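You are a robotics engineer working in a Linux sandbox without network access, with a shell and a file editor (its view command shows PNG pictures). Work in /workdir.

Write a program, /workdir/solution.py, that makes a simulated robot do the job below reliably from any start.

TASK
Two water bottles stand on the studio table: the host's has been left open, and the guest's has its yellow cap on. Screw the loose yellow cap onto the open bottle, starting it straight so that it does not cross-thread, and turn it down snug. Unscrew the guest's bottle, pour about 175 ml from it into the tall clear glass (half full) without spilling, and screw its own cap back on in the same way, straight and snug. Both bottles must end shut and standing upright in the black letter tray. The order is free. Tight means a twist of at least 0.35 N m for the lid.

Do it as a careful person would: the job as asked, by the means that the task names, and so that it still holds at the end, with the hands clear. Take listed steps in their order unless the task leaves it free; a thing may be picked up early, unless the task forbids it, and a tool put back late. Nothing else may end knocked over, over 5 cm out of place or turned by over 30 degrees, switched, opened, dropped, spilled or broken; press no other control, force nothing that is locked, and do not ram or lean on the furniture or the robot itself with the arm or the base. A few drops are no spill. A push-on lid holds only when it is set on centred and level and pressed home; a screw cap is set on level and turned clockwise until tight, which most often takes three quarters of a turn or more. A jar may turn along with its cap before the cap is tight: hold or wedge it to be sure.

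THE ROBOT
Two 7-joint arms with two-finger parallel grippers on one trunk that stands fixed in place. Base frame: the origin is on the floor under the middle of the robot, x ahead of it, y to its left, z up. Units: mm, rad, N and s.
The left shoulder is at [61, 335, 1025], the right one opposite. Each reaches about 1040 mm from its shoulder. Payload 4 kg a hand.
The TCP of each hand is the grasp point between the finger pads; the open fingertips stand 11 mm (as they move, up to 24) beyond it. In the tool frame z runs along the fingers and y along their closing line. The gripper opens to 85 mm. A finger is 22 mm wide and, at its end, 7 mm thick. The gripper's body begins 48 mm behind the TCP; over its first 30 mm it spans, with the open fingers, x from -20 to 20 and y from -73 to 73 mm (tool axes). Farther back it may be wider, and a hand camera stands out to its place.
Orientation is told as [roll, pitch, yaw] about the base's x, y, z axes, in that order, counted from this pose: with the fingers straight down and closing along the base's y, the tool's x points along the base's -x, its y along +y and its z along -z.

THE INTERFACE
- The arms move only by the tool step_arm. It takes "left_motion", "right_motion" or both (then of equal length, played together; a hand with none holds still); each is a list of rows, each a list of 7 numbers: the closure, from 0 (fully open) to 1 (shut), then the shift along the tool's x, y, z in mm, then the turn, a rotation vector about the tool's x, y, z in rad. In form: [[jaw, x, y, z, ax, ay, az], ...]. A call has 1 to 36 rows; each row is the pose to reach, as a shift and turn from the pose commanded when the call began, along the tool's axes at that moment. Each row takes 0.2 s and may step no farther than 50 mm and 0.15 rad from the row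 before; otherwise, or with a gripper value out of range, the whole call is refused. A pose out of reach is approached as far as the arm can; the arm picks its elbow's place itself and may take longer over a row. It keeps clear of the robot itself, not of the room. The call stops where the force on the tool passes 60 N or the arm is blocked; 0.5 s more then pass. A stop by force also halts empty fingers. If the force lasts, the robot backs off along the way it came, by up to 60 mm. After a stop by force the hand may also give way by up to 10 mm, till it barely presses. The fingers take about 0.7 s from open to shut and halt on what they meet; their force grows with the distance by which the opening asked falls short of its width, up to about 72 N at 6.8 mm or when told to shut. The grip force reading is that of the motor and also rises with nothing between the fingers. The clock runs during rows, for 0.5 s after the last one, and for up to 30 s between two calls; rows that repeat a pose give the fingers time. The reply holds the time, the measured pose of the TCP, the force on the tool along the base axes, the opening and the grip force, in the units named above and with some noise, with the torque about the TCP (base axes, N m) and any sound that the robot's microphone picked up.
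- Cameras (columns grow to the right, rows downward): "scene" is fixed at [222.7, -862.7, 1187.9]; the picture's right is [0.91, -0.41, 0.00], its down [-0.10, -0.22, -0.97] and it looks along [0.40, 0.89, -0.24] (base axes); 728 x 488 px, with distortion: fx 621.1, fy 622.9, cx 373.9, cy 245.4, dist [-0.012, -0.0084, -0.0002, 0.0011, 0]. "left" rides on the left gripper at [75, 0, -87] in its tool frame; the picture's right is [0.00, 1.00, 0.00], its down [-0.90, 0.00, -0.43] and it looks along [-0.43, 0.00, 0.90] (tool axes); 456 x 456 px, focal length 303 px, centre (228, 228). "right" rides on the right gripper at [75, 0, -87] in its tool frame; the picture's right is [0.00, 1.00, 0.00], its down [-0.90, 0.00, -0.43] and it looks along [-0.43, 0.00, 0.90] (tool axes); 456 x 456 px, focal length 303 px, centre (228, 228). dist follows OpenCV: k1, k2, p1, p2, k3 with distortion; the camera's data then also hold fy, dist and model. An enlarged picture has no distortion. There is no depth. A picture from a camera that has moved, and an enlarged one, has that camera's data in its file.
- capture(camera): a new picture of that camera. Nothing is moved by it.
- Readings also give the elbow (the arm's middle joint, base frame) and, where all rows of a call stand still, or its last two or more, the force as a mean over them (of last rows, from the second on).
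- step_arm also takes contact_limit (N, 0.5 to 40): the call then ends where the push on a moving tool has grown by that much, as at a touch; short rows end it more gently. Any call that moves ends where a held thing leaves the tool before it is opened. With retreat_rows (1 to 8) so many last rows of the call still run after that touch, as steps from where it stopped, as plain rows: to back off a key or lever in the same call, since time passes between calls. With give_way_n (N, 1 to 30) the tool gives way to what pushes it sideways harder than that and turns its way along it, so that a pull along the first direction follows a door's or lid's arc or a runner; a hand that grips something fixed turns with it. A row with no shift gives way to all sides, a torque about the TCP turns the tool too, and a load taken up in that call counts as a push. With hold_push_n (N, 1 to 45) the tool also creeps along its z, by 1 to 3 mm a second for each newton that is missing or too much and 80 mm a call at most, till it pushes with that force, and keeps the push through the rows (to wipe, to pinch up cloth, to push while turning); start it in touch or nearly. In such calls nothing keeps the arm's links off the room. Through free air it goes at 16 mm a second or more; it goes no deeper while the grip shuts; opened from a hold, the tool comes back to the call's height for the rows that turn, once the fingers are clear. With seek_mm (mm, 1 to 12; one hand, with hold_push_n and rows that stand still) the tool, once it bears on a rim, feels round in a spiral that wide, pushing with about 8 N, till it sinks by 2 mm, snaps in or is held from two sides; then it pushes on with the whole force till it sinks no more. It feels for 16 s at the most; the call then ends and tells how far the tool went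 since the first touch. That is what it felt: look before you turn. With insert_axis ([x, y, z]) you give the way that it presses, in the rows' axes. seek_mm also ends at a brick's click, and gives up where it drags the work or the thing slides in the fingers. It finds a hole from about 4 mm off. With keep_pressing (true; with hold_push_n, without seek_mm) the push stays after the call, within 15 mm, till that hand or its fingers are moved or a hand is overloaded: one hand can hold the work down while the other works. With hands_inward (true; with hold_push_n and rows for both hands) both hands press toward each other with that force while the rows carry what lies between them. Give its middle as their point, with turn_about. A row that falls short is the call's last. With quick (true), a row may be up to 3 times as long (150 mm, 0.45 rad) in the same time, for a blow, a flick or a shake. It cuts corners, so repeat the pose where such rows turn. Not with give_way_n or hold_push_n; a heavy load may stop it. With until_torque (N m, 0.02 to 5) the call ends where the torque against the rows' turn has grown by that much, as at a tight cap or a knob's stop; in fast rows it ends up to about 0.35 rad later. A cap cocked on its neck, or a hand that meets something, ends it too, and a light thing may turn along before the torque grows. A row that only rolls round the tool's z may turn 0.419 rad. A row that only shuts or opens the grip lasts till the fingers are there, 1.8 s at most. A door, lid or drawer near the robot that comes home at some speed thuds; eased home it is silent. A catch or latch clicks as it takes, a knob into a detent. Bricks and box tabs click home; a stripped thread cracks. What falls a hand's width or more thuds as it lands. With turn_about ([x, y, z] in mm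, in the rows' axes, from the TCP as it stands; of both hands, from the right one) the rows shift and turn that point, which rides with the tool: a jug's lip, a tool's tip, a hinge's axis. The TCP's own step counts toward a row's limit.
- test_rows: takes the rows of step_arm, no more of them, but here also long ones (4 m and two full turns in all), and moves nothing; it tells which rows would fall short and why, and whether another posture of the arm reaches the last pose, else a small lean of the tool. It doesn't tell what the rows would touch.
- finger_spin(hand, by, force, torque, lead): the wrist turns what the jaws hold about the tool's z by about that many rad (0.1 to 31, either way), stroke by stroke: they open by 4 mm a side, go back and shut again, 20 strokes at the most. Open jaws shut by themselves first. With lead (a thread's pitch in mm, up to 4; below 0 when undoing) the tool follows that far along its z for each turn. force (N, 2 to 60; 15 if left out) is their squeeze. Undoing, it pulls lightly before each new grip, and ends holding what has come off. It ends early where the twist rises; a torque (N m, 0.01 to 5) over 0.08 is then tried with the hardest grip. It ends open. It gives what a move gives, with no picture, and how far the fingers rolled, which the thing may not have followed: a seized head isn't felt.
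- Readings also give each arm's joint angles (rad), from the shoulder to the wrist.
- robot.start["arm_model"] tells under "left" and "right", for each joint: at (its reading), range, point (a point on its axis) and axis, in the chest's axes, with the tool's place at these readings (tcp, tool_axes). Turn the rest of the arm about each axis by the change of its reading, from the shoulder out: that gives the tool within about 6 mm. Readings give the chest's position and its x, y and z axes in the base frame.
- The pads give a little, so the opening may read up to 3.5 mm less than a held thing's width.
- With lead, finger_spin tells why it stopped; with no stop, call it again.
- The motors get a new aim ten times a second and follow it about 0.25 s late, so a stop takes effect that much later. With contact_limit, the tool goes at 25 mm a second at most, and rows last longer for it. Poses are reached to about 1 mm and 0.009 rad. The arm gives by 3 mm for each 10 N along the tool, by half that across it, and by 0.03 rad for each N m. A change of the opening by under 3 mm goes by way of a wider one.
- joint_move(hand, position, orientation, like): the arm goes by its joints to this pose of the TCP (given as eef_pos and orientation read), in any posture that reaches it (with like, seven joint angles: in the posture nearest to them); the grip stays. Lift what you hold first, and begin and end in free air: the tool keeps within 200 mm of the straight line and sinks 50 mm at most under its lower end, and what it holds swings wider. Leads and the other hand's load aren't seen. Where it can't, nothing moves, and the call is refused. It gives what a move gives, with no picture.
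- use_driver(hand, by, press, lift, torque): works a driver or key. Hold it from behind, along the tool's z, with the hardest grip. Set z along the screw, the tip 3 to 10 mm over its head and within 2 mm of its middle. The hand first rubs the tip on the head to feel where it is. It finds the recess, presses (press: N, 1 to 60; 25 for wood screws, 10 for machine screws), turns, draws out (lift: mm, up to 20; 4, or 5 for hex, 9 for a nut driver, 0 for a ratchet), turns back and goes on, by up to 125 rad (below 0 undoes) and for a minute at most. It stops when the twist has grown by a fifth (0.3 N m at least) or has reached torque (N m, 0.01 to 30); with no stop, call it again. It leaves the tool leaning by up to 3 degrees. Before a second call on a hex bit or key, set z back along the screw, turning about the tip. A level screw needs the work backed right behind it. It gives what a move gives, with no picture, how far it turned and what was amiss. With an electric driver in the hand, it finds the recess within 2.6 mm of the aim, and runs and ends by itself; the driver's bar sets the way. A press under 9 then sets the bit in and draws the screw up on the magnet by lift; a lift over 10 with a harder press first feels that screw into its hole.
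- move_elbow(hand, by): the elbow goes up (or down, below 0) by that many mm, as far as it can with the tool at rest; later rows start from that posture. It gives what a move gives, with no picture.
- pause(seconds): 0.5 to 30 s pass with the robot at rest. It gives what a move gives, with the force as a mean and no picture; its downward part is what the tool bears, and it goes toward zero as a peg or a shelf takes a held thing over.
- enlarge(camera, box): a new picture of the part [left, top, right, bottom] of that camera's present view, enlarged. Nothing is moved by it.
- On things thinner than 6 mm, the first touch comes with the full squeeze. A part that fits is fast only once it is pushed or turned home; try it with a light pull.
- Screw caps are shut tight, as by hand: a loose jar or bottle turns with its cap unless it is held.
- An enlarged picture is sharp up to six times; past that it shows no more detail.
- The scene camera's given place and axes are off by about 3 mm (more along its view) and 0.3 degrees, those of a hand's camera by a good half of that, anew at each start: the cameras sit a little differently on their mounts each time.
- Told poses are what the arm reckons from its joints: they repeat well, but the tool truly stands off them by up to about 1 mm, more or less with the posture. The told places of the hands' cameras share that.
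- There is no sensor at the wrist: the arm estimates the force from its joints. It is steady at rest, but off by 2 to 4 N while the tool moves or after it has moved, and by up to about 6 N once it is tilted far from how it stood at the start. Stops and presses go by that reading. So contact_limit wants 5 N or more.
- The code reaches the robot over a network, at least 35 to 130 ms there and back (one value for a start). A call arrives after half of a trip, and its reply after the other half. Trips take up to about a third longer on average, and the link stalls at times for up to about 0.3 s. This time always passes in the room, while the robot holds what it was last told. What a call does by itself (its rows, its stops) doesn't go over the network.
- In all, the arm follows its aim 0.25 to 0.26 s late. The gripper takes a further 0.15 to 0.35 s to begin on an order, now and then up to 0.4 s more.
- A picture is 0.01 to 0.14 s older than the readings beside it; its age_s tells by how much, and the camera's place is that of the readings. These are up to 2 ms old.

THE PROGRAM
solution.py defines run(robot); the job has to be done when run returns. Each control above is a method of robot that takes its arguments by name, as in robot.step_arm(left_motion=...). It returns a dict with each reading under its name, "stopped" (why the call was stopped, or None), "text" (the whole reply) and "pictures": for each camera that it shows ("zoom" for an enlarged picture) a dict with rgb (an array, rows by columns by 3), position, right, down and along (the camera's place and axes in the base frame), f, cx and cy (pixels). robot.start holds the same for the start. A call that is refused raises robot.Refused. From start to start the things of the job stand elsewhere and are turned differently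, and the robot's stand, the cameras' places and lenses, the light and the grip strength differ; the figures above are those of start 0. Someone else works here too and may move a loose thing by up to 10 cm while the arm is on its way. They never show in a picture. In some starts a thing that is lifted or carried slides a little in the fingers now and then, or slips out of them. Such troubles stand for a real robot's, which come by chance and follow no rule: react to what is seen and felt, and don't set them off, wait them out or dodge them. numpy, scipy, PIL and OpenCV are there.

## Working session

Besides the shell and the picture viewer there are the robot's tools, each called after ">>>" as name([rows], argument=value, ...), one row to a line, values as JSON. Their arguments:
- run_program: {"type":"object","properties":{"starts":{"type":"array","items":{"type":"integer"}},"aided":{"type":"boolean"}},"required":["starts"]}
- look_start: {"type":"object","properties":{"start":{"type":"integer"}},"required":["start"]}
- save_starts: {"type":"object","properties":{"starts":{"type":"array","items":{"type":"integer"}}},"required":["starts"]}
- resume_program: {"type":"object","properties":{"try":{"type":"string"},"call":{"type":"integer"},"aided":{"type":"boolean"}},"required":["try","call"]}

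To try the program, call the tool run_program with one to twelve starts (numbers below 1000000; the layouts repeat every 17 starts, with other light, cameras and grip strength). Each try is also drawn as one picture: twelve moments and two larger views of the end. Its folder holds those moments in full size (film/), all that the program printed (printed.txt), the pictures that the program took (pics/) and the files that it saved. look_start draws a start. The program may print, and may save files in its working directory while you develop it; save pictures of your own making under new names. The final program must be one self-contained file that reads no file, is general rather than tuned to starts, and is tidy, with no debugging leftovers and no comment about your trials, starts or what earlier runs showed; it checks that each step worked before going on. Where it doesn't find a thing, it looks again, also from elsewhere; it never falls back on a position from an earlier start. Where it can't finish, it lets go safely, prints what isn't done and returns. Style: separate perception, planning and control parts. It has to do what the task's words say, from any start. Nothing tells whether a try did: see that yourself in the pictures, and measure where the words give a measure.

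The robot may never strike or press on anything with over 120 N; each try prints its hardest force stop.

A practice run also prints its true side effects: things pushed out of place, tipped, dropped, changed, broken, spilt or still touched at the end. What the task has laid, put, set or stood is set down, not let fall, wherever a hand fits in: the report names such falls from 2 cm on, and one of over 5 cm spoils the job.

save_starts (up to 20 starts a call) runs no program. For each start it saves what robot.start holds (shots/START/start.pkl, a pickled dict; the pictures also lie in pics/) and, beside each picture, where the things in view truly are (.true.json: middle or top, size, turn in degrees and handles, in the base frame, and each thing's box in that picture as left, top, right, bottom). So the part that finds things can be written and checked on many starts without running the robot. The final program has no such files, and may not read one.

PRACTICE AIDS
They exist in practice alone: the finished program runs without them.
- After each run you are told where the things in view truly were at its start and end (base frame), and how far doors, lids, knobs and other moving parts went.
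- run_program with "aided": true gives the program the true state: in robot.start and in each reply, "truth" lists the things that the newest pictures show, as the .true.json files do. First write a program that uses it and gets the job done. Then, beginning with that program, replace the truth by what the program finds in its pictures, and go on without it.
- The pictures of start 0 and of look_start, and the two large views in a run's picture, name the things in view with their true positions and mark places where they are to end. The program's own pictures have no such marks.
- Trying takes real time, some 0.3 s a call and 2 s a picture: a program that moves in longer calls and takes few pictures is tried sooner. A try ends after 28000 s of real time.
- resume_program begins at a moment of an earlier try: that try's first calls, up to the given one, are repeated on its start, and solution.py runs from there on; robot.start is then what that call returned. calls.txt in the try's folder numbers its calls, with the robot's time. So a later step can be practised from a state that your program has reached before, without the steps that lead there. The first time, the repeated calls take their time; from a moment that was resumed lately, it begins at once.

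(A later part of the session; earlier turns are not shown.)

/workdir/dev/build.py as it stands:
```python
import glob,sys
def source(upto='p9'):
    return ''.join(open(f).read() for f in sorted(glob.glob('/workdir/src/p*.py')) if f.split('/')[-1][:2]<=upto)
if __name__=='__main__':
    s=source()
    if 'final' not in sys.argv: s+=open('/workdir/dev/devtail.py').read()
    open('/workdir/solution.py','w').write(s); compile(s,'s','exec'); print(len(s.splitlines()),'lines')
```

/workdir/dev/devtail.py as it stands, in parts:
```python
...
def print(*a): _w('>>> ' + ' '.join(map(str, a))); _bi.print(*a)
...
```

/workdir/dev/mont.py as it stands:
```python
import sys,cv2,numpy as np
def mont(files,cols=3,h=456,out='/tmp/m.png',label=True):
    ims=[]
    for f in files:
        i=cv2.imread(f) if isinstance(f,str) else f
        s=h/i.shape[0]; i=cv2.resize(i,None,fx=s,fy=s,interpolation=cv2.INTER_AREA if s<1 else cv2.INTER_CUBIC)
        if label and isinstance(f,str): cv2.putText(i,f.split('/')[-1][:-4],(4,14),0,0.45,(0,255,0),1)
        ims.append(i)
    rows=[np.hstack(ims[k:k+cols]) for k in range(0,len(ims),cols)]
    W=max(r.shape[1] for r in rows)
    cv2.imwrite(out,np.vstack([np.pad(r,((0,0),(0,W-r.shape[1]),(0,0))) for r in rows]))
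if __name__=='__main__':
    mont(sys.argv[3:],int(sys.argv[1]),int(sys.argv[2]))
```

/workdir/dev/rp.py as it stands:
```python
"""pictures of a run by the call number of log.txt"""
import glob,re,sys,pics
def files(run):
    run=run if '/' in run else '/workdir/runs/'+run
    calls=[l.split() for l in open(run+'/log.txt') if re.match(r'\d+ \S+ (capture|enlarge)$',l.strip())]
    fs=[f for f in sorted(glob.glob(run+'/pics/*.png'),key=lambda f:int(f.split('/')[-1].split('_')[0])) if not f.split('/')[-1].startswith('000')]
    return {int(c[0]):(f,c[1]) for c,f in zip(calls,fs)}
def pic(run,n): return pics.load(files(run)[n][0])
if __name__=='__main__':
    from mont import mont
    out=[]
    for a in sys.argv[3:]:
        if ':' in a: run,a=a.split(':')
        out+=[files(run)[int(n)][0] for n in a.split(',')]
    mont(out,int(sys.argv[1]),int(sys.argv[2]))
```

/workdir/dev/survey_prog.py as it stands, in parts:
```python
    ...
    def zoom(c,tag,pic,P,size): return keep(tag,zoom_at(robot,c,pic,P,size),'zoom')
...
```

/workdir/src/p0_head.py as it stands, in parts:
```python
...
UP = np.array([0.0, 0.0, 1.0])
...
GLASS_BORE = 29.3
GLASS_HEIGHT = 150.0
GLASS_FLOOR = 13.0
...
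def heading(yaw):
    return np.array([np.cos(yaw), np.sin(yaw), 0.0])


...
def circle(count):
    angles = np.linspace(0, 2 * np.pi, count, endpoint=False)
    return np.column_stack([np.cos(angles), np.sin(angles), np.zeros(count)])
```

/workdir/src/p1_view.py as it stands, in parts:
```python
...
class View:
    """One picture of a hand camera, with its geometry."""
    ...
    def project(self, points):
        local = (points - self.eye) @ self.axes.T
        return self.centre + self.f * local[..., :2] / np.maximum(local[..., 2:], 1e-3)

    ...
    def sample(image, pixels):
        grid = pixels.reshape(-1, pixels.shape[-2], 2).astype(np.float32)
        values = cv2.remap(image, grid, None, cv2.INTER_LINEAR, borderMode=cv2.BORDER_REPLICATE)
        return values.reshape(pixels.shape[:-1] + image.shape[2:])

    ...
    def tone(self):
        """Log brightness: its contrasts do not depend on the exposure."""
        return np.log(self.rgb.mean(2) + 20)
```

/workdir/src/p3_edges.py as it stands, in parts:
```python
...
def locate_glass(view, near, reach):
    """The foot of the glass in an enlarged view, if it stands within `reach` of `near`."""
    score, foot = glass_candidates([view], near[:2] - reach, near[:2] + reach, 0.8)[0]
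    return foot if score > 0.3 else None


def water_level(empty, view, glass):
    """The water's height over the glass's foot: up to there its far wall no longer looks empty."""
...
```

>>> run_program(starts=[1,2,3], aided=true)

```text
start 1: the program ran to its end; ended at 314 s after 179 calls; force stops 0; side effects: water is still touched; water/cap is still touched; picture: runs/012_start1/film.png
truly, at the start (base frame, mm): water bottle middle [633.0, -353.0, 856.0], turned 132.0 degrees; letter tray middle [570.0, -50.0, 782.0], turned 0.0 degrees; water bottle middle [510.0, 241.0, 856.0], turned 0.0 degrees; tall glass middle [585.0, 425.0, 825.0], turned 38.0 degrees; lid middle [510.0, 241.0, 960.0], turned 0.0 degrees; guest boom swivel middle [754.0, 121.0, 847.0], turned to -0.0 degrees (shut 0.0, open 40.0); guest fader middle [590.0, -685.0, 788.0], slid to 60.0 (shut 0.0, open 60.0)
truly, at the end (base frame, mm): water bottle middle [621.0, -145.0, 860.0], turned 141.0 degrees; letter tray middle [570.0, -50.0, 782.0], turned 0.0 degrees; water bottle middle [524.0, 8.0, 860.0], turned 0.0 degrees; tall glass middle [585.0, 425.0, 825.0], turned 38.0 degrees; lid middle [329.0, -291.0, 1275.0], turned 154.0 degrees; lid middle [621.0, -145.0, 964.0], turned 179.0 degrees; guest boom swivel middle [754.0, 121.0, 847.0], turned to -0.0 degrees (shut 0.0, open 40.0); index card middle [780.0, -50.0, 750.0], its own corners [[739.0, 11.0, 750.0], [745.0, -115.0, 750.0], [821.0, -111.0, 750.0], [815.0, 15.0, 750.0]], 100% lying open; host boom swivel middle [764.0, -237.0, 847.0], turned to -0.0 degrees (shut 0.0, open 40.0); sticky notes middle [780.0, 235.0, 755.0], turned -84.0 degrees; binder clip middle [760.0, -340.0,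 758.0], turned -70.0 degrees; highlighter middle [752.0, 369.0, 758.0], turned 8.0 degrees
truly, parts that move: guest boom swivel turns from 0 (shut) to 40 (open) degrees: -0 at the start, -0 to -0 on the way, -0 at the end; guest fader slides from 0 (shut) to 60 (open) mm: 60 at the start, 60 to 60 on the way, 60 at the end; dial turns from 0 (shut) to 355 (open) degrees: 0 at the start, 0 to 0 on the way, 0 at the end; host boom swivel turns from 0 (shut) to 40 (open) degrees: -0 at the start, -0 to -0 on the way, -0 at the end; guest mute button slides from 0 (shut) to 2 (open) mm: -0 at the start, -0 to -0 on the way, -0 at the end; guest gain knob turns from 0 (shut) to 270 (open) degrees: 135 at the start, 135 to 135 on the way, 135 at the end; host boom arm turns from 0 (shut) to 45 (open) degrees: -0 at the start, -0 to -0 on the way, -0 at the end; host gain knob turns from 0 (shut) to 270 (open) degrees: 135 at the start, 135 to 135 on the way, 135 at the end
The host's cap has slid by 2.2 mm and -0.0 degrees.
turned 271 height 1.2
twist 0.29
twist 0.67
tilt 63.0 level 13.0
tilt 66.0 level 13.0
tilt 69.0 level 13.0
tilt 72.0 level 19.0
tilt 75.0 level 114.5
The glass holds about 35 ml.
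, hand=self.side, position=position.tolist(),
                        orientation=angles.tolist(),
                        like=posture(self.side, position, frame).tolist())
  File "solution.py", line 754, in call
    raise Trouble(f"the {self.side} hand's {control} was refused: {refusal}") from None
<run_path>.Trouble: the right hand's joint_move was refused: it found no way there; nothing moved

start 2: the program ran to its end; ended at 206 s after 118 calls; force stops 0; side effects: water is still touched; picture: runs/012_start2/film.png
truly, at the start (base frame, mm): water bottle middle [580.0, -311.0, 856.0], turned 90.0 degrees; letter tray middle [520.0, 0.0, 782.0], turned 0.0 degrees; water bottle middle [630.0, 230.0, 856.0], turned -129.0 degrees; tall glass middle [626.0, 401.0, 825.0], turned 6.0 degrees; lid middle [630.0, 230.0, 960.0], turned -129.0 degrees; music fader middle [480.0, -735.0, 788.0], slid to 0.0 (shut 0.0, open 60.0); guest fader middle [540.0, -635.0, 788.0], slid to 60.0 (shut 0.0, open 60.0)
truly, at the end (base frame, mm): water bottle middle [567.0, -103.0, 860.0], turned 75.0 degrees; letter tray middle [520.0, 0.0, 782.0], turned 0.0 degrees; water bottle middle [503.0, 48.0, 860.0], turned -130.0 degrees; tall glass middle [626.0, 401.0, 825.0], turned 6.0 degrees; lid middle [503.0, 48.0, 964.0], turned -130.0 degrees; lid middle [567.0, -103.0, 964.0], turned -168.0 degrees; guest boom swivel middle [704.0, 171.0, 847.0], turned to -0.0 degrees (shut 0.0, open 40.0); index card middle [730.0, 0.0, 750.0], its own corners [[689.0, 61.0, 750.0], [695.0, -66.0, 750.0], [771.0, -62.0, 750.0], [765.0, 65.0, 750.0]], 100% lying open; host boom swivel middle [714.0, -187.0, 847.0], turned to -0.0 degrees (shut 0.0,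 open 40.0); sticky notes middle [730.0, 285.0, 755.0], turned -84.0 degrees; binder clip middle [710.0, -290.0, 758.0], turned -70.0 degrees; highlighter middle [702.0, 419.0, 758.0], turned 8.0 degrees; marker pen middle [760.0, 410.0, 758.0], turned -5.0 degrees
truly, parts that move: music fader slides from 0 (shut) to 60 (open) mm: 0 at the start, 0 to 0 on the way, 0 at the end; guest fader slides from 0 (shut) to 60 (open) mm: 60 at the start, 60 to 60 on the way, 60 at the end; guest boom swivel turns from 0 (shut) to 40 (open) degrees: -0 at the start, -0 to -0 on the way, -0 at the end; dial turns from 0 (shut) to 355 (open) degrees: 0 at the start, 0 to 0 on the way, 0 at the end; host boom swivel turns from 0 (shut) to 40 (open) degrees: -0 at the start, -0 to -0 on the way, -0 at the end; guest mute button slides from 0 (shut) to 2 (open) mm: -0 at the start, -0 to -0 on the way, -0 at the end; guest gain knob turns from 0 (shut) to 270 (open) degrees: 135 at the start, 135 to 135 on the way, 135 at the end; host boom arm turns from 0 (shut) to 45 (open) degrees: -0 at the start, -0 to -0 on the way, -0 at the end
The host's cap has slid by 1.3 mm and 0.4 degrees.
turned 270 height -0.7
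twist 0.45
twist 0.62
The guest's bottle has slid by 0.5 mm and -2.2 degrees.
e "solution.py", line 1102, in hold
    self.close_on(bottle)
    ~~~~~~~~~~~~~^^^^^^^^
  File "solution.py", line 1112, in close_on
    hand.take(bottle, ON_BODY, 59.5)
    ~~~~~~~~~^^^^^^^^^^^^^^^^^^^^^^^
  File "solution.py", line 837, in take
    raise Trouble(f"the {self.side} hand did not get hold of the {thing.name}")
<run_path>.Trouble: the left hand did not get hold of the guest's bottle

start 3: the program ran to its end; ended at 219 s after 121 calls; force stops 0; side effects: water is still touched; picture: runs/012_start3/film.png
truly, at the start (base frame, mm): water bottle middle [584.0, -368.0, 856.0], turned 15.0 degrees; letter tray middle [570.0, -50.0, 782.0], turned 0.0 degrees; water bottle middle [657.0, 201.0, 856.0], turned 175.0 degrees; tall glass middle [452.0, 237.0, 825.0], turned -3.0 degrees; lid middle [657.0, 201.0, 960.0], turned 175.0 degrees; lid middle [500.0, -320.0, 756.0], turned -90.0 degrees; guest boom swivel middle [754.0, 121.0, 847.0], turned to -0.0 degrees (shut 0.0, open 40.0)
truly, at the end (base frame, mm): water bottle middle [614.0, -141.0, 860.0], turned 32.0 degrees; letter tray middle [570.0, -50.0, 782.0], turned 0.0 degrees; water bottle middle [567.0, 2.0, 860.0], turned 175.0 degrees; tall glass middle [452.0, 237.0, 825.0], turned -3.0 degrees; lid middle [567.0, 2.0, 964.0], turned 175.0 degrees; lid middle [614.0, -141.0, 964.0], turned 166.0 degrees; guest boom swivel middle [754.0, 121.0, 847.0], turned to -0.0 degrees (shut 0.0, open 40.0); index card middle [780.0, -50.0, 750.0], its own corners [[739.0, 11.0, 750.0], [745.0, -116.0, 750.0], [821.0, -112.0, 750.0], [815.0, 15.0, 750.0]], 100% lying open; host boom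 swivel middle [764.0, -237.0, 847.0], turned to -0.0 degrees (shut 0.0, open 40.0); sticky notes middle [780.0, 235.0, 755.0], turned -84.0 degrees; binder clip middle [760.0, -340.0, 758.0], turned -70.0 degrees; highlighter middle [752.0, 369.0, 758.0], turned 8.0 degrees; marker pen middle [810.0, 360.0, 758.0], turned -5.0 degrees
truly, parts that move: guest boom swivel turns from 0 (shut) to 40 (open) degrees: -0 at the start, -0 to -0 on the way, -0 at the end; host boom swivel turns from 0 (shut) to 40 (open) degrees: -0 at the start, -0 to -0 on the way, -0 at the end; guest fader slides from 0 (shut) to 60 (open) mm: 60 at the start, 60 to 60 on the way, 60 at the end; guest mute button slides from 0 (shut) to 2 (open) mm: -0 at the start, -0 to -0 on the way, -0 at the end; guest gain knob turns from 0 (shut) to 270 (open) degrees: 135 at the start, 135 to 135 on the way, 135 at the end; host fader slides from 0 (shut) to 60 (open) mm: 60 at the start, 60 to 60 on the way, 60 at the end; host boom arm turns from 0 (shut) to 45 (open) degrees: -0 at the start, -0 to -0 on the way, -0 at the end; guest boom arm turns from 0 (shut) to 45 (open) degrees: -0 at the start, -0 to -0 on the way, -0 at the end
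The host's bottle has slid by 0.7 mm and 3.6 degrees.
turned 272 height 1.4
twist 0.30
twist 0.45
twist 0.48
twist 0.58
e "solution.py", line 1102, in hold
    self.close_on(bottle)
    ~~~~~~~~~~~~~^^^^^^^^
  File "solution.py", line 1112, in close_on
    hand.take(bottle, ON_BODY, 59.5)
    ~~~~~~~~~^^^^^^^^^^^^^^^^^^^^^^^
  File "solution.py", line 837, in take
    raise Trouble(f"the {self.side} hand did not get hold of the {thing.name}")
<run_path>.Trouble: the left hand did not get hold of the guest's bottle
```

```bash
cd /workdir; cat > dev/lg.sh <<'EOF'
#!/bin/bash
# lg.sh run from to : compact log between call numbers
awk -v a=$2 -v b=$3 '/^[0-9]+ /{n=$1} n>=a&&n<=b' /workdir/runs/$1/log.txt | grep -v '^ *File\|^    [a-z~]\|^ *[~^]\| enlarge$\| capture$' | sed -E 's/^([0-9]+) [^ ]*\/([^ \/]+\/[^ \/]+) /\1 \2 /; s/step_arm //; s/stopped in row ([0-9]+) \([a-z]+ hand\): /r\1 /; s/^      /   /' | { [ -n "$4" ] && cat || sed -E 's/ q\[[^]]*\]//'; } | cut -c1-190
EOF
chmod +x dev/lg.sh; dev/lg.sh 012_start1 44 200 | grep -v "TRUE letter\|TRUE tall"
```

```text
   fit_yellow 2 [626.3 -151.0 753.1] d[3.7 -3.3 -0.9] tilt 1.4 sup 0.97
45 calibrate/swing joint_move R p[622.2 -147.9 1052.8] F[0 -0 -0] Mz-0.06 w85.2 g0 t72/127
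   fit_yellow 2 [621.9 -146.0 753.3] d[-0.6 1.9 -0.7] tilt -0.0 sup 1.00
47 shut/calibrate R p[622.6 -147.5 1052.7] F[0 -0 -0] Mz-0.04 w85.2 g0 t77/136
   fit_yellow 2 [621.5 -145.4 753.6] d[-1.0 2.5 -0.4] tilt -0.0 sup 0.96
49 withdraw/go R p[622.4 -147.9 1100.0] F[0 -0 0] Mz-0.07 w85.2 g0 t78/141
   TRUE water bottle [620.0, -146.0, 860.0] tilt 0 yaw 142.0
50 release/set_jaw R p[622.4 -147.9 1100.0] F[0 -0 0] Mz-0.10 w49.2 g0 t80/143
   cheapest reach the cap: -0.2242579741963151
51 home_in/swing joint_move R p[502.6 -318.1 1100.2] F[0 -0 -1] Mz0.00 w49.2 g0 t83/150
   fit_yellow 3 [502.3 -320.2 749.8] d[-0.1 -1.8 -0.2] tilt -0.0 sup 1.00
53 pick_cap/go R p[502.8 -320.0 814.8] F[1 0 2] Mz-0.03 w49.2 g0 t86/156
   fit_yellow 3 [501.4 -319.6 750.4] d[-0.9 0.7 0.4] tilt -0.0 sup 0.99
55 creep/feel R p[501.4 -319.8 776.3] F[0 1 0] Mz0.01 w49.2 g0 t88/162
56 take/set_jaw R p[501.3 -319.6 777.1] F[0 1 0] Mz0.00 w31.2 g39 t91/169
   TRUE lid [500.0, -319.0, 757.0] tilt 0 yaw -90.0
57 take/pause pause L p[622.2 -147.9 869.0] F[1 2 -2] Mz-0.34 w58.4 g60 R p[501.3 -319.6 777.1] F[0 1 0] Mz0.01 w31.2 g39 t92/172
   fit_yellow 3 [501.7 -319.0 750.7] d[0.3 0.6 0.7] tilt 1.3 sup 0.65
59 pick_cap/go R p[501.2 -319.7 802.0] F[-0 1 -0] Mz-0.05 w31.2 g38 t93/178
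   TRUE lid [500.0, -319.0, 782.0] tilt 0 yaw -90.0
   fit_yellow 3 [501.6 -318.9 775.5] d[0.3 0.8 -0.1] tilt 1.1 sup 0.66
61 withdraw/go R p[501.5 -319.0 1099.6] F[-0 -0 -0] Mz-0.01 w31.2 g39 t98/194
   TRUE lid [500.0, -319.0, 1079.0] tilt 0 yaw -90.0
62 seat_cap/swing joint_move R p[621.8 -145.5 1100.0] F[1 -0 0] Mz-0.09 w31.2 g39 t107/226
   TRUE lid [623.0, -146.0, 1080.0] tilt 0 yaw 90.0
   fit_yellow 3 [623.9 -145.1 1073.7] d[2.2 0.5 0.1] tilt 1.3 sup 0.65
>>> The host's cap has slid by 2.2 mm and -0.0 degrees.
64 seat_cap/go R p[619.6 -145.4 1053.7] F[1 -0 1] Mz-0.05 w31.2 g39 t108/232
   TRUE lid [621.0, -146.0, 1033.0] tilt 0 yaw 90.0
   fit_yellow 2 [622.1 -145.7 753.9] d[0.4 -0.1 -0.1] tilt 0.0 sup 1.00
66 seat_cap/go R p[619.8 -144.8 1007.5] F[-0 0 1] Mz-0.10 w31.2 g39 t109/238
   TRUE lid [621.0, -145.0, 987.0] tilt 0 yaw 90.0
   fit_yellow 3 [621.5 -144.2 981.7] d[-0.4 1.1 0.5] tilt 1.4 sup 0.63
68 seat_cap/go R p[619.9 -145.5 997.1] F[1 0 1] Mz0.09 w31.2 g39 t111/243
   TRUE lid [621.0, -146.0, 977.0] tilt 0 yaw 91.0
69 seat_cap/feel R p[620.1 -145.5 987.4] F[1 -0 -0] Mz0.00 w31.2 g39 t114/250 STOP r15 the force on the tool changed by as much as was asked; the commanded pose now lies on the row's line, a
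   TRUE water bottle [621.0, -146.0, 861.0] tilt 0 yaw 142.0
   TRUE lid [621.0, -146.0, 967.0] tilt 0 yaw 90.0
70 shut/screw_down R p[622.2 -147.2 985.0] F[-2 0 7] Mz0.07 w31.2 g40 t121/267
   TRUE lid [622.0, -146.0, 964.0] tilt 0 yaw -145.0
71 shut/screw_down R p[621.6 -146.9 984.5] F[-0 -1 -1] Mz0.15 w31.2 g39 t125/278 STOP r18 the torque grew by the amount asked; the commanded pose is now the measured one
>>> turned 271 height 1.2
72 twist/pause pause L p[623.0 -147.0 869.0] F[2 2 -2] Mz-0.54 w58.4 g60 R p[621.6 -146.9 984.5] F[-0 -1 -1] Mz0.14 w31.2 g40 t126/280
73 shut/screw_down R p[621.5 -146.8 984.5] F[0 -1 -1] Mz0.42 w31.2 g39 t127/281
   TRUE water bottle [621.0, -145.0, 861.0] tilt 0 yaw 140.0
74 twist/pause pause L p[622.9 -146.9 868.9] F[2 3 -2] Mz-0.93 w58.4 g60 R p[621.4 -146.8 984.5] F[0 -1 -1] Mz0.43 w31.2 g39 t128/285
>>> twist 0.29
75 shut/screw_down R p[621.3 -146.7 984.5] F[0 -1 -0] Mz0.77 w31.2 g39 t129/286
   TRUE lid [621.0, -146.0, 964.0] tilt 0 yaw 177.0
76 twist/pause pause L p[622.9 -147.0 868.9] F[3 3 -2] Mz-1.26 w58.4 g60 R p[621.5 -147.0 984.6] F[1 -1 -1] Mz0.81 w31.2 g39 t130/289
>>> twist 0.67
77 release/set_jaw R p[621.5 -147.0 984.5] F[1 -1 -1] Mz-0.07 w40.0 g0 t131/292
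78 shut/go R p[621.9 -146.7 1053.1] F[-0 -1 -0] Mz-0.01 w40.0 g0 t133/294
   fit_yellow 5 [622.9 -144.2 752.8] d[0.8 1.5 -1.2] tilt -0.0 sup 0.82
80 withdraw/go R p[622.4 -146.5 1100.0] F[0 1 -1] Mz-0.02 w40.0 g0 t134/297
81 rest/swing joint_move R p[319.8 -300.2 1289.6] F[0 -0 2] Mz-0.04 w40.0 g0 t144/315
82 release/set_jaw L p[623.0 -146.9 869.0] F[2 3 -2] Mz-0.51 w85.2 g0 t145/318
   TRUE water bottle [621.0, -145.0, 860.0] tilt 0 yaw 141.0
   TRUE lid [621.0, -145.0, 964.0] tilt 0 yaw 179.0
83 release/set_jaw L p[623.0 -146.9 869.0] F[2 3 -2] Mz-0.49 w85.2 g0 t146/319
84 withdraw/go L p[566.3 -97.6 869.9] F[2 2 -2] Mz-0.53 w85.2 g0 t147/320
85 withdraw/go L p[566.7 -97.6 1099.2] F[2 2 -2] Mz-0.44 w85.2 g0 t149/323
86 find_glass/swing joint_move L p[515.3 428.0 1119.7] F[1 -0 -0] Mz0.13 w85.2 g0 t154/327
   glass_candidates 0.66[586 428] 0.13[573 483] 0.10[624 492]
88 release/set_jaw L p[515.5 427.8 1119.7] F[1 -0 -1] Mz0.14 w49.2 g0 t156/330
89 home_in/swing joint_move L p[513.4 241.0 1080.2] F[0 1 -0] Mz0.10 w49.2 g0 t159/333
   fit_yellow 5 [509.9 240.9 746.5] d[-3.2 -0.2 -3.5] tilt 0.0 sup 0.98
91 lift_by_cap/go L p[509.1 240.8 1011.1] F[0 2 1] Mz0.09 w49.2 g0 t160/336
   fit_yellow 5 [510.3 240.8 747.3] d[0.4 -0.1 -2.7] tilt 0.0 sup 1.00
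93 creep/feel L p[510.3 240.9 977.6] F[1 1 2] Mz0.10 w49.2 g0 t162/339
94 take/set_jaw L p[510.2 240.8 977.6] F[0 1 1] Mz0.04 w31.2 g65 t164/342
95 take/pause pause L p[510.2 240.8 977.6] F[0 2 1] Mz0.06 w31.2 g65 R p[319.9 -300.3 1289.6] F[0 -1 2] Mz-0.05 w40.0 g0 t165/344
   fit_yellow 5 [506.2 240.8 747.1] d[-4.1 1.4 -2.9] tilt -1.0 sup 0.64
   locate_tray [572.5 -47.5 750.0] 0.0
   cheapest work on the bottle in the tray: (array([522.5,   2.5, 754. ]), np.float64(-1.2217304763960306))
   cheapest carry the bottle: [array([509.69, 239.42, 837.  ]), array([522.5,   2.5, 837. ])]
98 put_in_tray/carry L p[510.3 241.2 1015.7] F[-0 0 -6] Mz0.02 w31.2 g66 t168/352
   TRUE water bottle [510.0, 241.0, 894.0] tilt 0 yaw 0.0
   TRUE lid [510.0, 241.0, 998.0] tilt 0 yaw 0.0
   fit_yellow 5 [506.8 241.0 784.9] d[-3.0 1.2 -0.3] tilt -0.9 sup 0.65
100 put_in_tray/carry L p[510.7 240.4 1067.4] F[-0 0 -7] Mz0.03 w31.2 g65 t170/356
   TRUE water bottle [511.0, 240.0, 946.0] tilt 0 yaw 0.0
   TRUE lid [511.0, 240.0, 1050.0] tilt 0 yaw 0.0
101 put_in_tray/carry L p[523.7 3.3 1066.5] F[1 1 -5] Mz0.08 w31.2 g66 t174/363
   TRUE water bottle [524.0, 4.0, 945.0] tilt 0 yaw 0.0
   TRUE lid [524.0, 4.0, 1049.0] tilt 0 yaw 0.0
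   locate_tray [572.5 -47.5 750.0] 0.0
103 set_down/carry L p[522.5 4.5 1010.1] F[1 1 -5] Mz0.10 w31.2 g65 t177/370
   TRUE water bottle [523.0, 5.0, 889.0] tilt 0 yaw 0.0
   TRUE lid [522.0, 5.0, 992.0] tilt 0 yaw 0.0
   TRUE lid [523.0, 5.0, 992.0] tilt 0 yaw 0.0
   fit_yellow 5 [517.6 4.5 779.5] d[-4.4 1.4 -0.1] tilt -1.4 sup 0.65
105 set_down/carry L p[523.3 4.0 991.5] F[-1 1 -5] Mz0.15 w31.2 g65 t178/373
   TRUE water bottle [523.0, 4.0, 870.0] tilt 0 yaw 0.0
   TRUE lid [523.0, 4.0, 974.0] tilt 0 yaw 0.0
106 set_down/feel L p[522.6 3.9 981.6] F[-0 1 -3] Mz0.10 w31.2 g66 t180/378 STOP r10 the force on the tool changed by as much as was asked; the commanded pose now lies on the row's line, as 
   TRUE water bottle [523.0, 4.0, 860.0] tilt 0 yaw 0.0
   TRUE lid [523.0, 4.0, 964.0] tilt 0 yaw 0.0
107 release/set_jaw L p[522.7 3.9 981.8] F[-0 1 0] Mz0.18 w50.0 g0 t182/379
108 withdraw/go L p[523.3 3.8 1100.0] F[1 0 -1] Mz0.13 w50.0 g0 t183/381
109 find_glass/swing joint_move L p[516.0 428.8 1120.2] F[2 -1 -1] Mz0.22 w50.0 g0 t187/385
   glass_candidates 0.68[586 428] 0.14[554 462] 0.11[639 402]
111 release/set_jaw L p[516.1 428.5 1120.3] F[2 0 -1] Mz0.06 w84.8 g0 t189/387
   cheapest hold the bottle: -1.2217304763960306
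112 home_in/swing joint_move L p[496.6 73.1 1100.2] F[3 2 -1] Mz-0.63 w84.8 g0 t196/394
   fit_yellow 5 [524.4 1.2 752.9] d[2.3 -1.3 -1.1] tilt 0.0 sup 1.00
114 hold/go L p[497.5 71.3 893.5] F[2 2 1] Mz-0.53 w84.8 g0 t198/398
   fit_yellow 5 [524.2 1.1 753.3] d[-0.2 -0.1 -0.7] tilt -0.0 sup 0.96
116 creep/feel L p[524.3 1.5 869.1] F[2 3 -1] Mz-0.55 w84.8 g0 t202/403
117 take/set_jaw L p[524.1 1.4 869.3] F[1 3 -1] Mz-0.58 w62.4 g66 t204/405
   TRUE water bottle [523.0, 4.0, 861.0] tilt 0 yaw 0.0
118 take/pause pause L p[524.1 1.4 869.3] F[1 3 -1] Mz-0.58 w62.4 g65 R p[319.9 -300.3 1289.6] F[1 -1 1] Mz0.02 w40.0 g0 t205/406
   fit_yellow 2 [524.2 1.8 753.1] d[0.6 0.9 -0.9] tilt 0.0 sup 0.88
120 release/set_jaw R p[319.9 -300.3 1289.6] F[1 -1 1] Mz-0.02 w40.0 g0 t206/409
121 unscrew/swing joint_move R p[524.0 1.4 1100.1] F[-0 -0 -0] Mz-0.05 w40.0 g0 t217/429
122 unscrew/go R p[523.9 0.3 1022.3] F[0 -1 0] Mz-0.09 w40.0 g0 t219/432
   fit_yellow 5 [524.6 5.0 754.3] d[0.4 4.0 0.3] tilt 0.0 sup 1.00
124 creep/feel R p[524.5 5.8 983.1] F[0 0 -1] Mz0.03 w40.0 g0 t221/437
125 take/set_jaw R p[524.4 5.6 983.7] F[-1 0 -1] Mz0.03 w31.6 g66 t223/441
   TRUE lid [524.0, 4.0, 964.0] tilt 0 yaw 0.0
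126 take/pause pause L p[524.4 1.6 869.3] F[2 3 -1] Mz-0.44 w62.4 g65 R p[524.4 5.6 983.6] F[-0 -0 -1] Mz-0.02 w31.6 g66 t224/443
127 serve_guest/unscrew R p[524.0 5.8 983.9] F[-2 -1 -1] Mz-0.14 w31.6 g65 t226/448
   TRUE water bottle [524.0, 4.0, 860.0] tilt 0 yaw 0.0
128 serve_guest/unscrew R p[525.1 4.8 987.6] F[-0 -1 -0] Mz-0.01 w31.6 g65 t234/467
   TRUE lid [523.0, 5.0, 968.0] tilt 1 yaw -62.0
129 unscrew/feel R p[525.1 5.0 1001.9] F[0 -0 -1] Mz-0.14 w31.6 g66 t236/473
   TRUE lid [524.0, 5.0, 982.0] tilt 1 yaw -62.0
130 unscrew/go R p[524.6 4.9 1058.0] F[1 -0 -0] Mz-0.19 w31.6 g66 t238/476
   TRUE lid [523.0, 5.0, 1038.0] tilt 1 yaw -62.0
   fit_yellow 3 [524.2 5.5 1032.3] d[-0.1 0.6 0.9] tilt 0.0 sup 0.67
   fit_yellow 2 [524.7 5.8 753.8] d[0.1 0.8 -0.2] tilt -0.0 sup 0.97
   fit_yellow 2 [523.8 4.2 753.0] d[-0.0 2.6 -1.0] tilt -0.4 sup 0.99
134 withdraw/go R p[524.7 4.8 1100.3] F[1 -0 -1] Mz-0.01 w31.6 g66 t240/483
   TRUE lid [523.0, 5.0, 1081.0] tilt 1 yaw -62.0
135 pour/swing joint_move R p[642.3 -204.7 1099.9] F[0 -0 0] Mz-0.16 w31.6 g66 t246/498
   TRUE lid [641.0, -186.0, 1096.0] tilt 73 yaw -168.0
136 pour/carry L p[524.7 4.9 900.5] F[2 2 -8] Mz-0.66 w62.4 g66 t247/500
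   TRUE water bottle [524.0, 8.0, 891.0] tilt 0 yaw 0.0
   fit_yellow 2 [524.5 5.7 783.8] d[0.5 1.2 -1.4] tilt 0.0 sup 0.99
138 pour/carry L p[525.5 5.7 1040.1] F[2 3 -7] Mz-0.51 w62.4 g65 t250/507
   TRUE water bottle [524.0, 8.0, 1031.0] tilt 1 yaw 0.0
   cheapest pour: -1.0471975511965976
139 pour/carry L p[514.6 388.0 1040.7] F[2 2 -7] Mz-0.31 w62.4 g65 t256/517
   TRUE water bottle [513.0, 390.0, 1032.0] tilt 0 yaw 10.0
   TRUE lid [641.0, -185.0, 1096.0] tilt 73 yaw -168.0
   fit_yellow 2 [514.0 390.7 924.1] d[-0.6 2.5 -1.3] tilt -0.4 sup 0.99
   glass_candidates 0.69[587 427] 0.18[621 381] 0.17[646 473]
142 pour/tilt L p[513.6 385.9 924.1] F[3 3 -7] Mz-0.79 w62.4 g65 t262/537
   TRUE water bottle [506.0, 384.0, 919.0] tilt 55 yaw -3.0
   fit_yellow 2 [429.7 340.8 857.5] d[-1.7 2.5 -1.3] tilt -0.6 sup 0.97
   glass_candidates 0.61[586 430] 0.09[622 379] 0.09[638 462]
145 pour/tilt L p[509.8 383.7 911.9] F[2 2 -6] Mz-0.50 w62.4 g65 t264/557
   TRUE water bottle [502.0, 382.0, 908.0] tilt 63 yaw -8.0
146 pour/pause pause L p[509.6 383.5 912.3] F[1 3 -7] Mz-0.50 w62.4 g66 R p[642.4 -204.6 1099.9] F[-0 -1 1] Mz-0.23 w31.6 g65 t267/565
>>> tilt 63.0 level 13.0
148 pour/tilt L p[507.3 383.3 908.7] F[2 2 -6] Mz-0.63 w62.4 g65 t268/574
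   TRUE water bottle [499.0, 382.0, 905.0] tilt 66 yaw -11.0
149 pour/pause pause L p[507.4 383.4 908.9] F[2 2 -6] Mz-0.60 w62.4 g65 R p[642.4 -204.6 1099.9] F[-0 -1 0] Mz-0.21 w31.6 g65 t270/584
>>> tilt 66.0 level 13.0
151 pour/tilt L p[506.7 381.8 910.6] F[3 3 -7] Mz-0.63 w62.4 g66 t272/595
   TRUE water bottle [498.0, 380.0, 907.0] tilt 69 yaw -15.0
152 pour/pause pause L p[506.5 381.8 910.2] F[2 3 -7] Mz-0.64 w62.4 g65 R p[642.4 -204.5 1099.9] F[-0 -1 0] Mz-0.33 w31.6 g66 t274/613
>>> tilt 69.0 level 13.0
154 pour/tilt L p[505.7 381.4 912.0] F[2 3 -7] Mz-0.52 w62.4 g65 t275/629
   TRUE water bottle [497.0, 380.0, 909.0] tilt 72 yaw -19.0
155 pour/pause pause L p[505.6 381.4 912.0] F[2 2 -7] Mz-0.53 w62.4 g65 R p[642.4 -204.6 1099.9] F[-0 -1 0] Mz-0.26 w31.6 g66 t277/650
>>> tilt 72.0 level 19.0
157 pour/tilt L p[504.3 381.6 913.6] F[2 2 -8] Mz-0.55 w62.4 g64 t279/667
   TRUE water bottle [496.0, 380.0, 911.0] tilt 75 yaw -24.0
158 pour/pause pause L p[504.3 381.5 913.6] F[2 2 -7] Mz-0.63 w62.4 g65 R p[642.4 -204.6 1099.9] F[-0 -1 0] Mz-0.28 w31.6 g65 t281/688
   TRUE water bottle [496.0, 379.0, 911.0] tilt 75 yaw -24.0
>>> tilt 75.0 level 114.5
160 pour/tilt L p[513.9 386.7 924.3] F[2 1 -6] Mz-0.49 w62.4 g65 t283/709
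   TRUE water bottle [506.0, 385.0, 919.0] tilt 55 yaw -2.0
161 pour/pause pause L p[513.8 386.6 924.1] F[2 1 -7] Mz-0.51 w62.4 g65 R p[642.4 -204.5 1099.9] F[-0 -1 0] Mz-0.24 w31.6 g65 t285/715
162 pour/tilt L p[514.1 385.7 1040.0] F[2 2 -7] Mz-0.55 w62.4 g65 t290/726
   TRUE water bottle [513.0, 388.0, 1031.0] tilt 0 yaw 10.0
>>> The glass holds about 35 ml.
164 rest/swing joint_move R p[319.7 -299.8 1290.1] F[1 -1 0] Mz0.00 w31.6 g65 t294/736
   TRUE lid [329.0, -291.0, 1275.0] tilt 36 yaw 154.0
   cheapest hold the bottle: -1.2217304763960306
   TRUE water bottle [514.0, 388.0, 1031.0] tilt 0 yaw 10.0
   locate_tray [572.5 -47.5 750.0] 0.0
   TRUE lid [329.0, -291.0, 1275.0] tilt 37 yaw 154.0
   fit_yellow 2 [514.0 389.0 923.6] d[-0.7 2.5 -1.0] tilt -0.4 sup 0.99
167 bring_back/carry L p[523.5 5.3 1040.7] F[3 2 -5] Mz-0.67 w62.4 g65 t302/756
   TRUE water bottle [522.0, 8.0, 1032.0] tilt 0 yaw 0.0
168 set_down/carry L p[525.8 5.7 894.8] F[2 1 -5] Mz-0.57 w62.4 g65 t305/760
   TRUE water bottle [525.0, 8.0, 886.0] tilt 0 yaw 0.0
   fit_yellow 2 [525.6 7.5 778.2] d[-0.3 2.2 -1.3] tilt -0.3 sup 0.96
170 set_down/carry L p[524.4 5.4 876.5] F[1 3 -7] Mz-0.39 w62.4 g65 t306/763
   TRUE water bottle [523.0, 8.0, 868.0] tilt 0 yaw 0.0
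171 set_down/feel L p[524.7 5.8 869.4] F[2 1 -4] Mz-0.43 w62.4 g64 t308/767 STOP r8 the force on the tool changed by as much as was asked; the commanded pose now lies on the row's line, as f
   TRUE water bottle [524.0, 8.0, 861.0] tilt 0 yaw 0.0
172 release/set_jaw L p[524.8 5.9 869.6] F[2 2 -2] Mz-0.54 w76.8 g0 t309/769
   TRUE water bottle [524.0, 8.0, 860.0] tilt 0 yaw 0.0
173 regrip/pause pause L p[524.7 5.9 869.4] F[2 3 -2] Mz-0.54 w76.8 g0 R p[319.9 -299.9 1290.1] F[1 -1 0] Mz0.09 w31.6 g65 t311/770
   fit_yellow 2 [524.7 5.3 752.9] d[0.3 -0.2 -1.1] tilt -0.0 sup 0.97
175 creep/feel L p[524.7 5.9 869.5] F[2 2 -1] Mz-0.55 w76.8 g0 t312/773
176 take/set_jaw L p[524.7 6.0 869.5] F[3 3 -0] Mz-0.65 w62.4 g67 t313/775
177 take/pause pause L p[524.7 6.0 869.5] F[2 3 -1] Mz-0.51 w62.4 g67 R p[319.9 -299.9 1290.1] F[1 -1 0] Mz0.08 w31.6 g66 t314/777
   fit_yellow 2 [523.8 7.8 752.8] d[-0.7 2.5 -1.2] tilt -0.6 sup 0.99
Traceback (most recent call last):
<run_path>.Trouble: the right hand's joint_move was refused: it found no way there; nothing moved

END wall 779
```

```bash
cd /workdir/dev; python3 rp.py 4 400 012_start1:144,156,159,163,58,63,97,131; grep -h "take/pause" ../runs/012_start[23]/log.txt | cut -c1-150
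```

```text
26 shut/hold_in_tray/hold/close_on/take/pause pause L p[580.1 -313.8 865.7] F[-0 2 2] Mz-0.28 w57.2 g41 R p[319.8 -300.5 1289.7] F[-1 1 -0] Mz-0.13 w8
43 shut/hold_in_tray/regrip/close_on/take/pause pause L p[567.3 -104.4 870.1] F[3 3 1] Mz-0.45 w56.7 g40 R p[319.8 -300.5 1289.7] F[0 2 -1] Mz0.05 w85
57 shut/pick_cap/take/pause pause L p[567.0 -104.7 870.0] F[2 1 3] Mz-0.27 w56.7 g39 R p[447.1 -270.6 776.2] F[-0 0 -1] Mz0.13 w31.3 g49 t90/165
95 serve_guest/hold_in_tray/lift_by_cap/take/pause pause L p[627.1 228.3 977.1] F[2 1 -1] Mz0.14 w31.3 g62 R p[320.0 -300.2 1290.2] F[1 0 0] Mz0.01 w4
118 serve_guest/hold_in_tray/hold/close_on/take/pause pause L p[502.7 45.4 869.5] F[2 2 -1] Mz-0.34 w63.2 g63 R p[320.0 -300.2 1290.2] F[-0 1 -1] Mz-0
25 shut/hold_in_tray/hold/close_on/take/pause pause L p[584.6 -368.1 865.7] F[-1 0 1] Mz0.20 w57.6 g45 R p[319.7 -299.9 1289.7] F[0 0 -2] Mz0.01 w85.2
42 shut/hold_in_tray/regrip/close_on/take/pause pause L p[612.2 -141.8 869.6] F[-1 -1 5] Mz-0.07 w57.6 g45 R p[319.7 -300.0 1289.7] F[-0 0 -0] Mz0.24 
56 shut/pick_cap/take/pause pause L p[612.4 -141.5 869.6] F[-2 0 8] Mz0.06 w57.6 g45 R p[500.0 -318.3 776.2] F[1 -0 -2] Mz0.38 w31.6 g54 t98/175
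98 serve_guest/hold_in_tray/lift_by_cap/take/pause pause L p[658.2 200.5 975.8] F[2 2 1] Mz0.15 w31.2 g69 R p[320.0 -299.8 1290.4] F[-1 0 -1] Mz0.12 w
121 serve_guest/hold_in_tray/hold/close_on/take/pause pause L p[567.3 2.5 868.2] F[1 1 3] Mz0.10 w63.2 g69 R p[320.0 -299.8 1290.3] F[-1 0 -1] Mz0.16 
```

View /tmp/m.png

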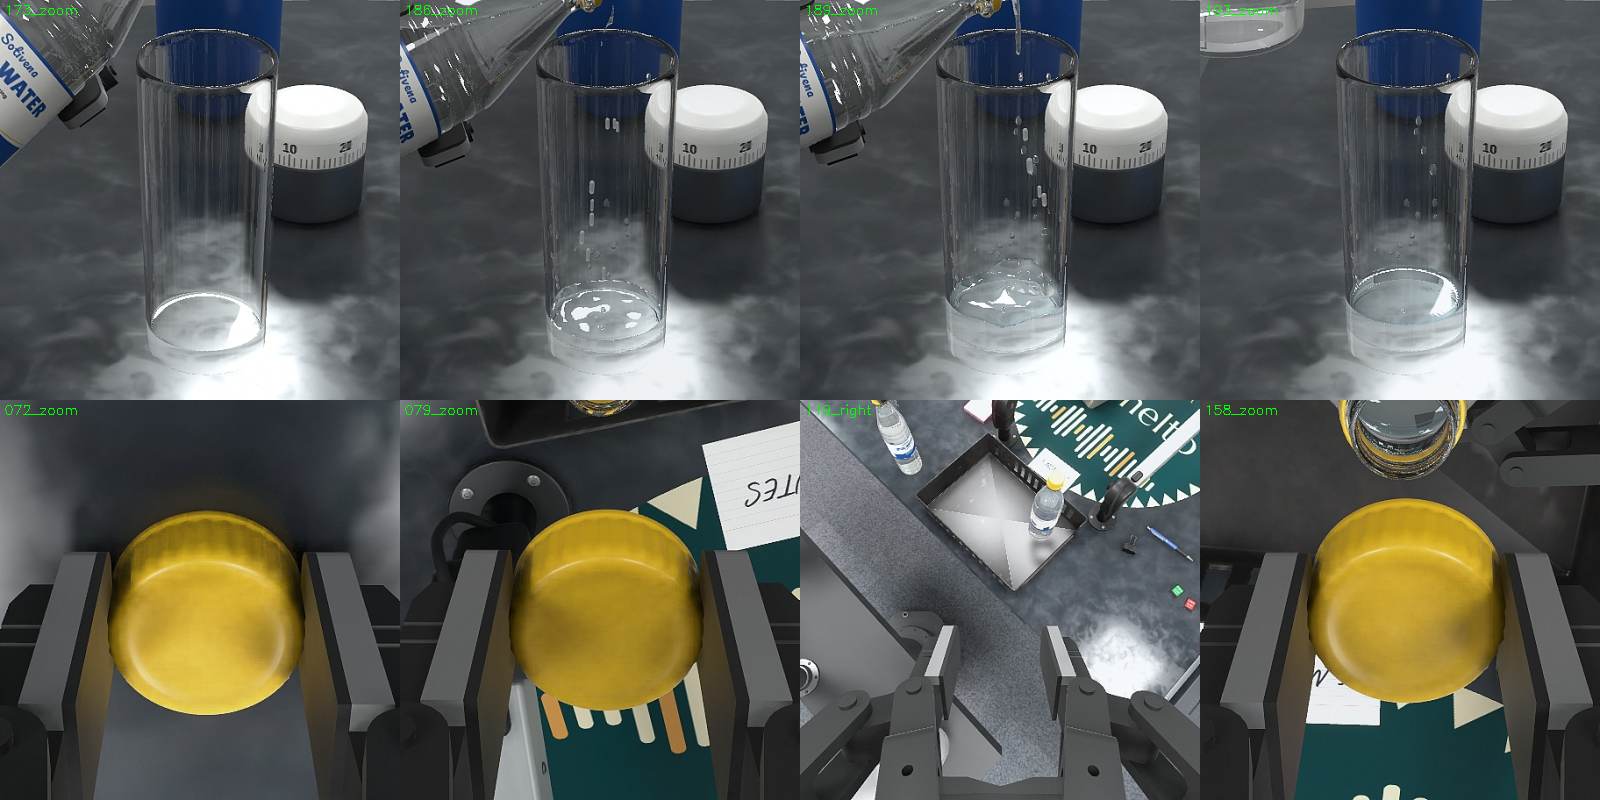

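```bash
cd /workdir/dev; cat ../runs/012_start1/pics/079_zoom.json; echo; cat ../runs/012_start1/pics/072_zoom.json; echo; cat > t_b.py <<'EOF'
import rp,build; exec(build.source('p4'))
from mont import mont
np.set_printoptions(precision=4,suppress=True,linewidth=190)
R='012_start1'
e=View(rp.pic(R,144)); g=np.array([586.,430,750]); out=[]
print(e.eye,e.axes[2],e.f,e.centre)
for n in (150,156,159,163):
    v=View(rp.pic(R,n)); print(n,v.eye,v.axes[2],v.f,v.centre,water_level(e,v,g), np.median(v.tone-e.tone), cv2.phaseCorrelate(e.tone.astype(np.float64),v.tone.astype(np.float64))[0])
    out.append(np.dstack([np.clip(128+400*(v.tone-e.tone),0,255).astype(np.uint8)]*3))
mont(out,4,400)
EOF
python3 t_b.py
```

```text
{"position": [549.9, -128.7, 1187.4], "right": [0.2154, 0.9765, -0.0014], "down": [0.8815, -0.1938, 0.4306], "along": [0.4202, -0.094, -0.9026], "f": 921.2, "cx": 234.1, "cy": 85.1, "age_s": 0.049}
{"position": [575.6, -336.2, 864.6], "right": [-0.2242, -0.9746, -0.0025], "down": [-0.8801, 0.2014, 0.43], "along": [-0.4185, 0.0987, -0.9029], "f": 933.7, "cx": 234.2, "cy": 86.3, "age_s": 0.022}
[ 649.4 -266.2 1197.1] [-0.0666  0.7378 -0.6718] 1818.2 [233.5 695.5]
150 [ 649.4 -266.2 1197.1] [-0.0666  0.7378 -0.6718] 1818.2 [233.5 695.5] 13.0 -0.05055237 (0.06943106392341747, -0.011326728788901619)
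156 [ 649.4 -266.2 1197.1] [-0.0666  0.7378 -0.6718] 1818.2 [233.5 695.5] 18.5 -0.077860355 (0.020018772693049414, 0.006695277945738098)
159 [ 649.4 -266.3 1197.1] [-0.0666  0.7378 -0.6718] 1818.2 [233.5 695.5] 114.5 -0.011090755 (-0.029752230645954114, -0.013796400966811007)
163 [ 649.4 -266.2 1197.1] [-0.0666  0.7378 -0.6718] 1818.2 [233.5 695.5] 25.5 0.0 (-0.0228117885764334, -0.02791819962783393)
```

View /tmp/m.png

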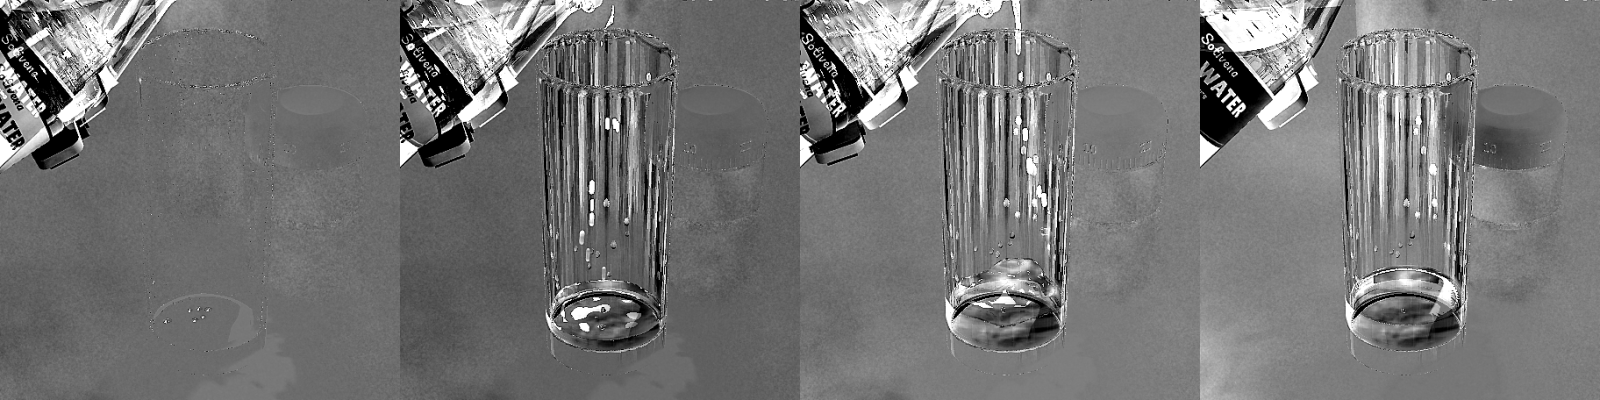

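```bash
cd /workdir/dev; cat t_level.py | head -30; cat > t_lev2.py <<'EOF'
import rp,build,glob,pics,sys; exec(build.source('p4'))
from mont import mont
np.set_printoptions(precision=2,suppress=True,linewidth=190)
H=np.arange(GLASS_FLOOR-3,GLASS_HEIGHT-30,0.5)
def prof(e,v,g):
    away=np.arctan2(*(g-v.eye)[1::-1]); out=[]
    for side in (0,np.pi):
        arc=np.array([heading(away+side+a) for a in np.linspace(-1.1,1.1,67)])
        px=v.project(g+(GLASS_BORE-.3)*arc+H[:,None,None]*UP)
        new,old=(np.log(x.sample(x.rgb,px)+20) for x in (v,e))
        sl=lambda a: np.linalg.norm(gaussian_filter1d(gaussian_filter1d(a,2.0,axis=0,order=1),1.0,axis=1),axis=2)
        ed=np.minimum(sl(new),sl(new-old))
        fl=max(3*np.median(ed),.01)
        out.append((ed/(ed+fl)).mean(1))
    return out
def show(e,v,g):
    far,near=prof(e,v,g); im=v.rgb[:,:,::-1].astype(np.uint8).copy()
    for p,c in ((far,(0,0,255)),(near,(255,128,0)),((far+near)/2,(0,255,0))):
        cv2.polylines(im,[np.column_stack([p*150,450-(H-10)*4]).astype(np.int32)],False,c,1)
    s=(far+near)/2; h=H[s.argmax()]
    for p in v.project(g+GLASS_BORE*circle(24)+h*UP): cv2.circle(im,tuple(p.round().astype(int)),1,(0,255,0),-1)
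    cv2.putText(im,f'{h} {s.max():.2f}',(330,440),0,.6,(0,255,255),2)
    return im
if __name__=='__main__':
    R='012_start1'; e=View(rp.pic(R,144)); g=locate_glass(e,np.array([586.,430,750]),15)
    out=[show(e,View(rp.pic(R,n)),g) for n in (153,156,159,163)]
    fs=sorted(glob.glob('/workdir/runs/007_start0/pics/*zoom.png')); print([f[-12:] for f in fs])
    mont(out,4,400)
EOF
python3 t_lev2.py
```

```text
import build,pics; exec(build.source('p3'))
P='/workdir/runs/007_start0/pics/'
e=View(pics.load(P+'179_zoom')); g=np.array([626,311,750.])
g=glass_candidates([e],g[:2]-20,g[:2]+20,0.8)[0][1]
print([water_level(e,View(pics.load(P+f'{n}_zoom')),g) for n in (183,188,194,198,203,207,211,216)])
['158_zoom.png', '163_zoom.png', '168_zoom.png', '172_zoom.png', '174_zoom.png', '179_zoom.png', '183_zoom.png', '188_zoom.png', '190_zoom.png', '194_zoom.png', '198_zoom.png', '203_zoom.png', '207_zoom.png', '209_zoom.png', '211_zoom.png', '216_zoom.png', '217_zoom.png']
```

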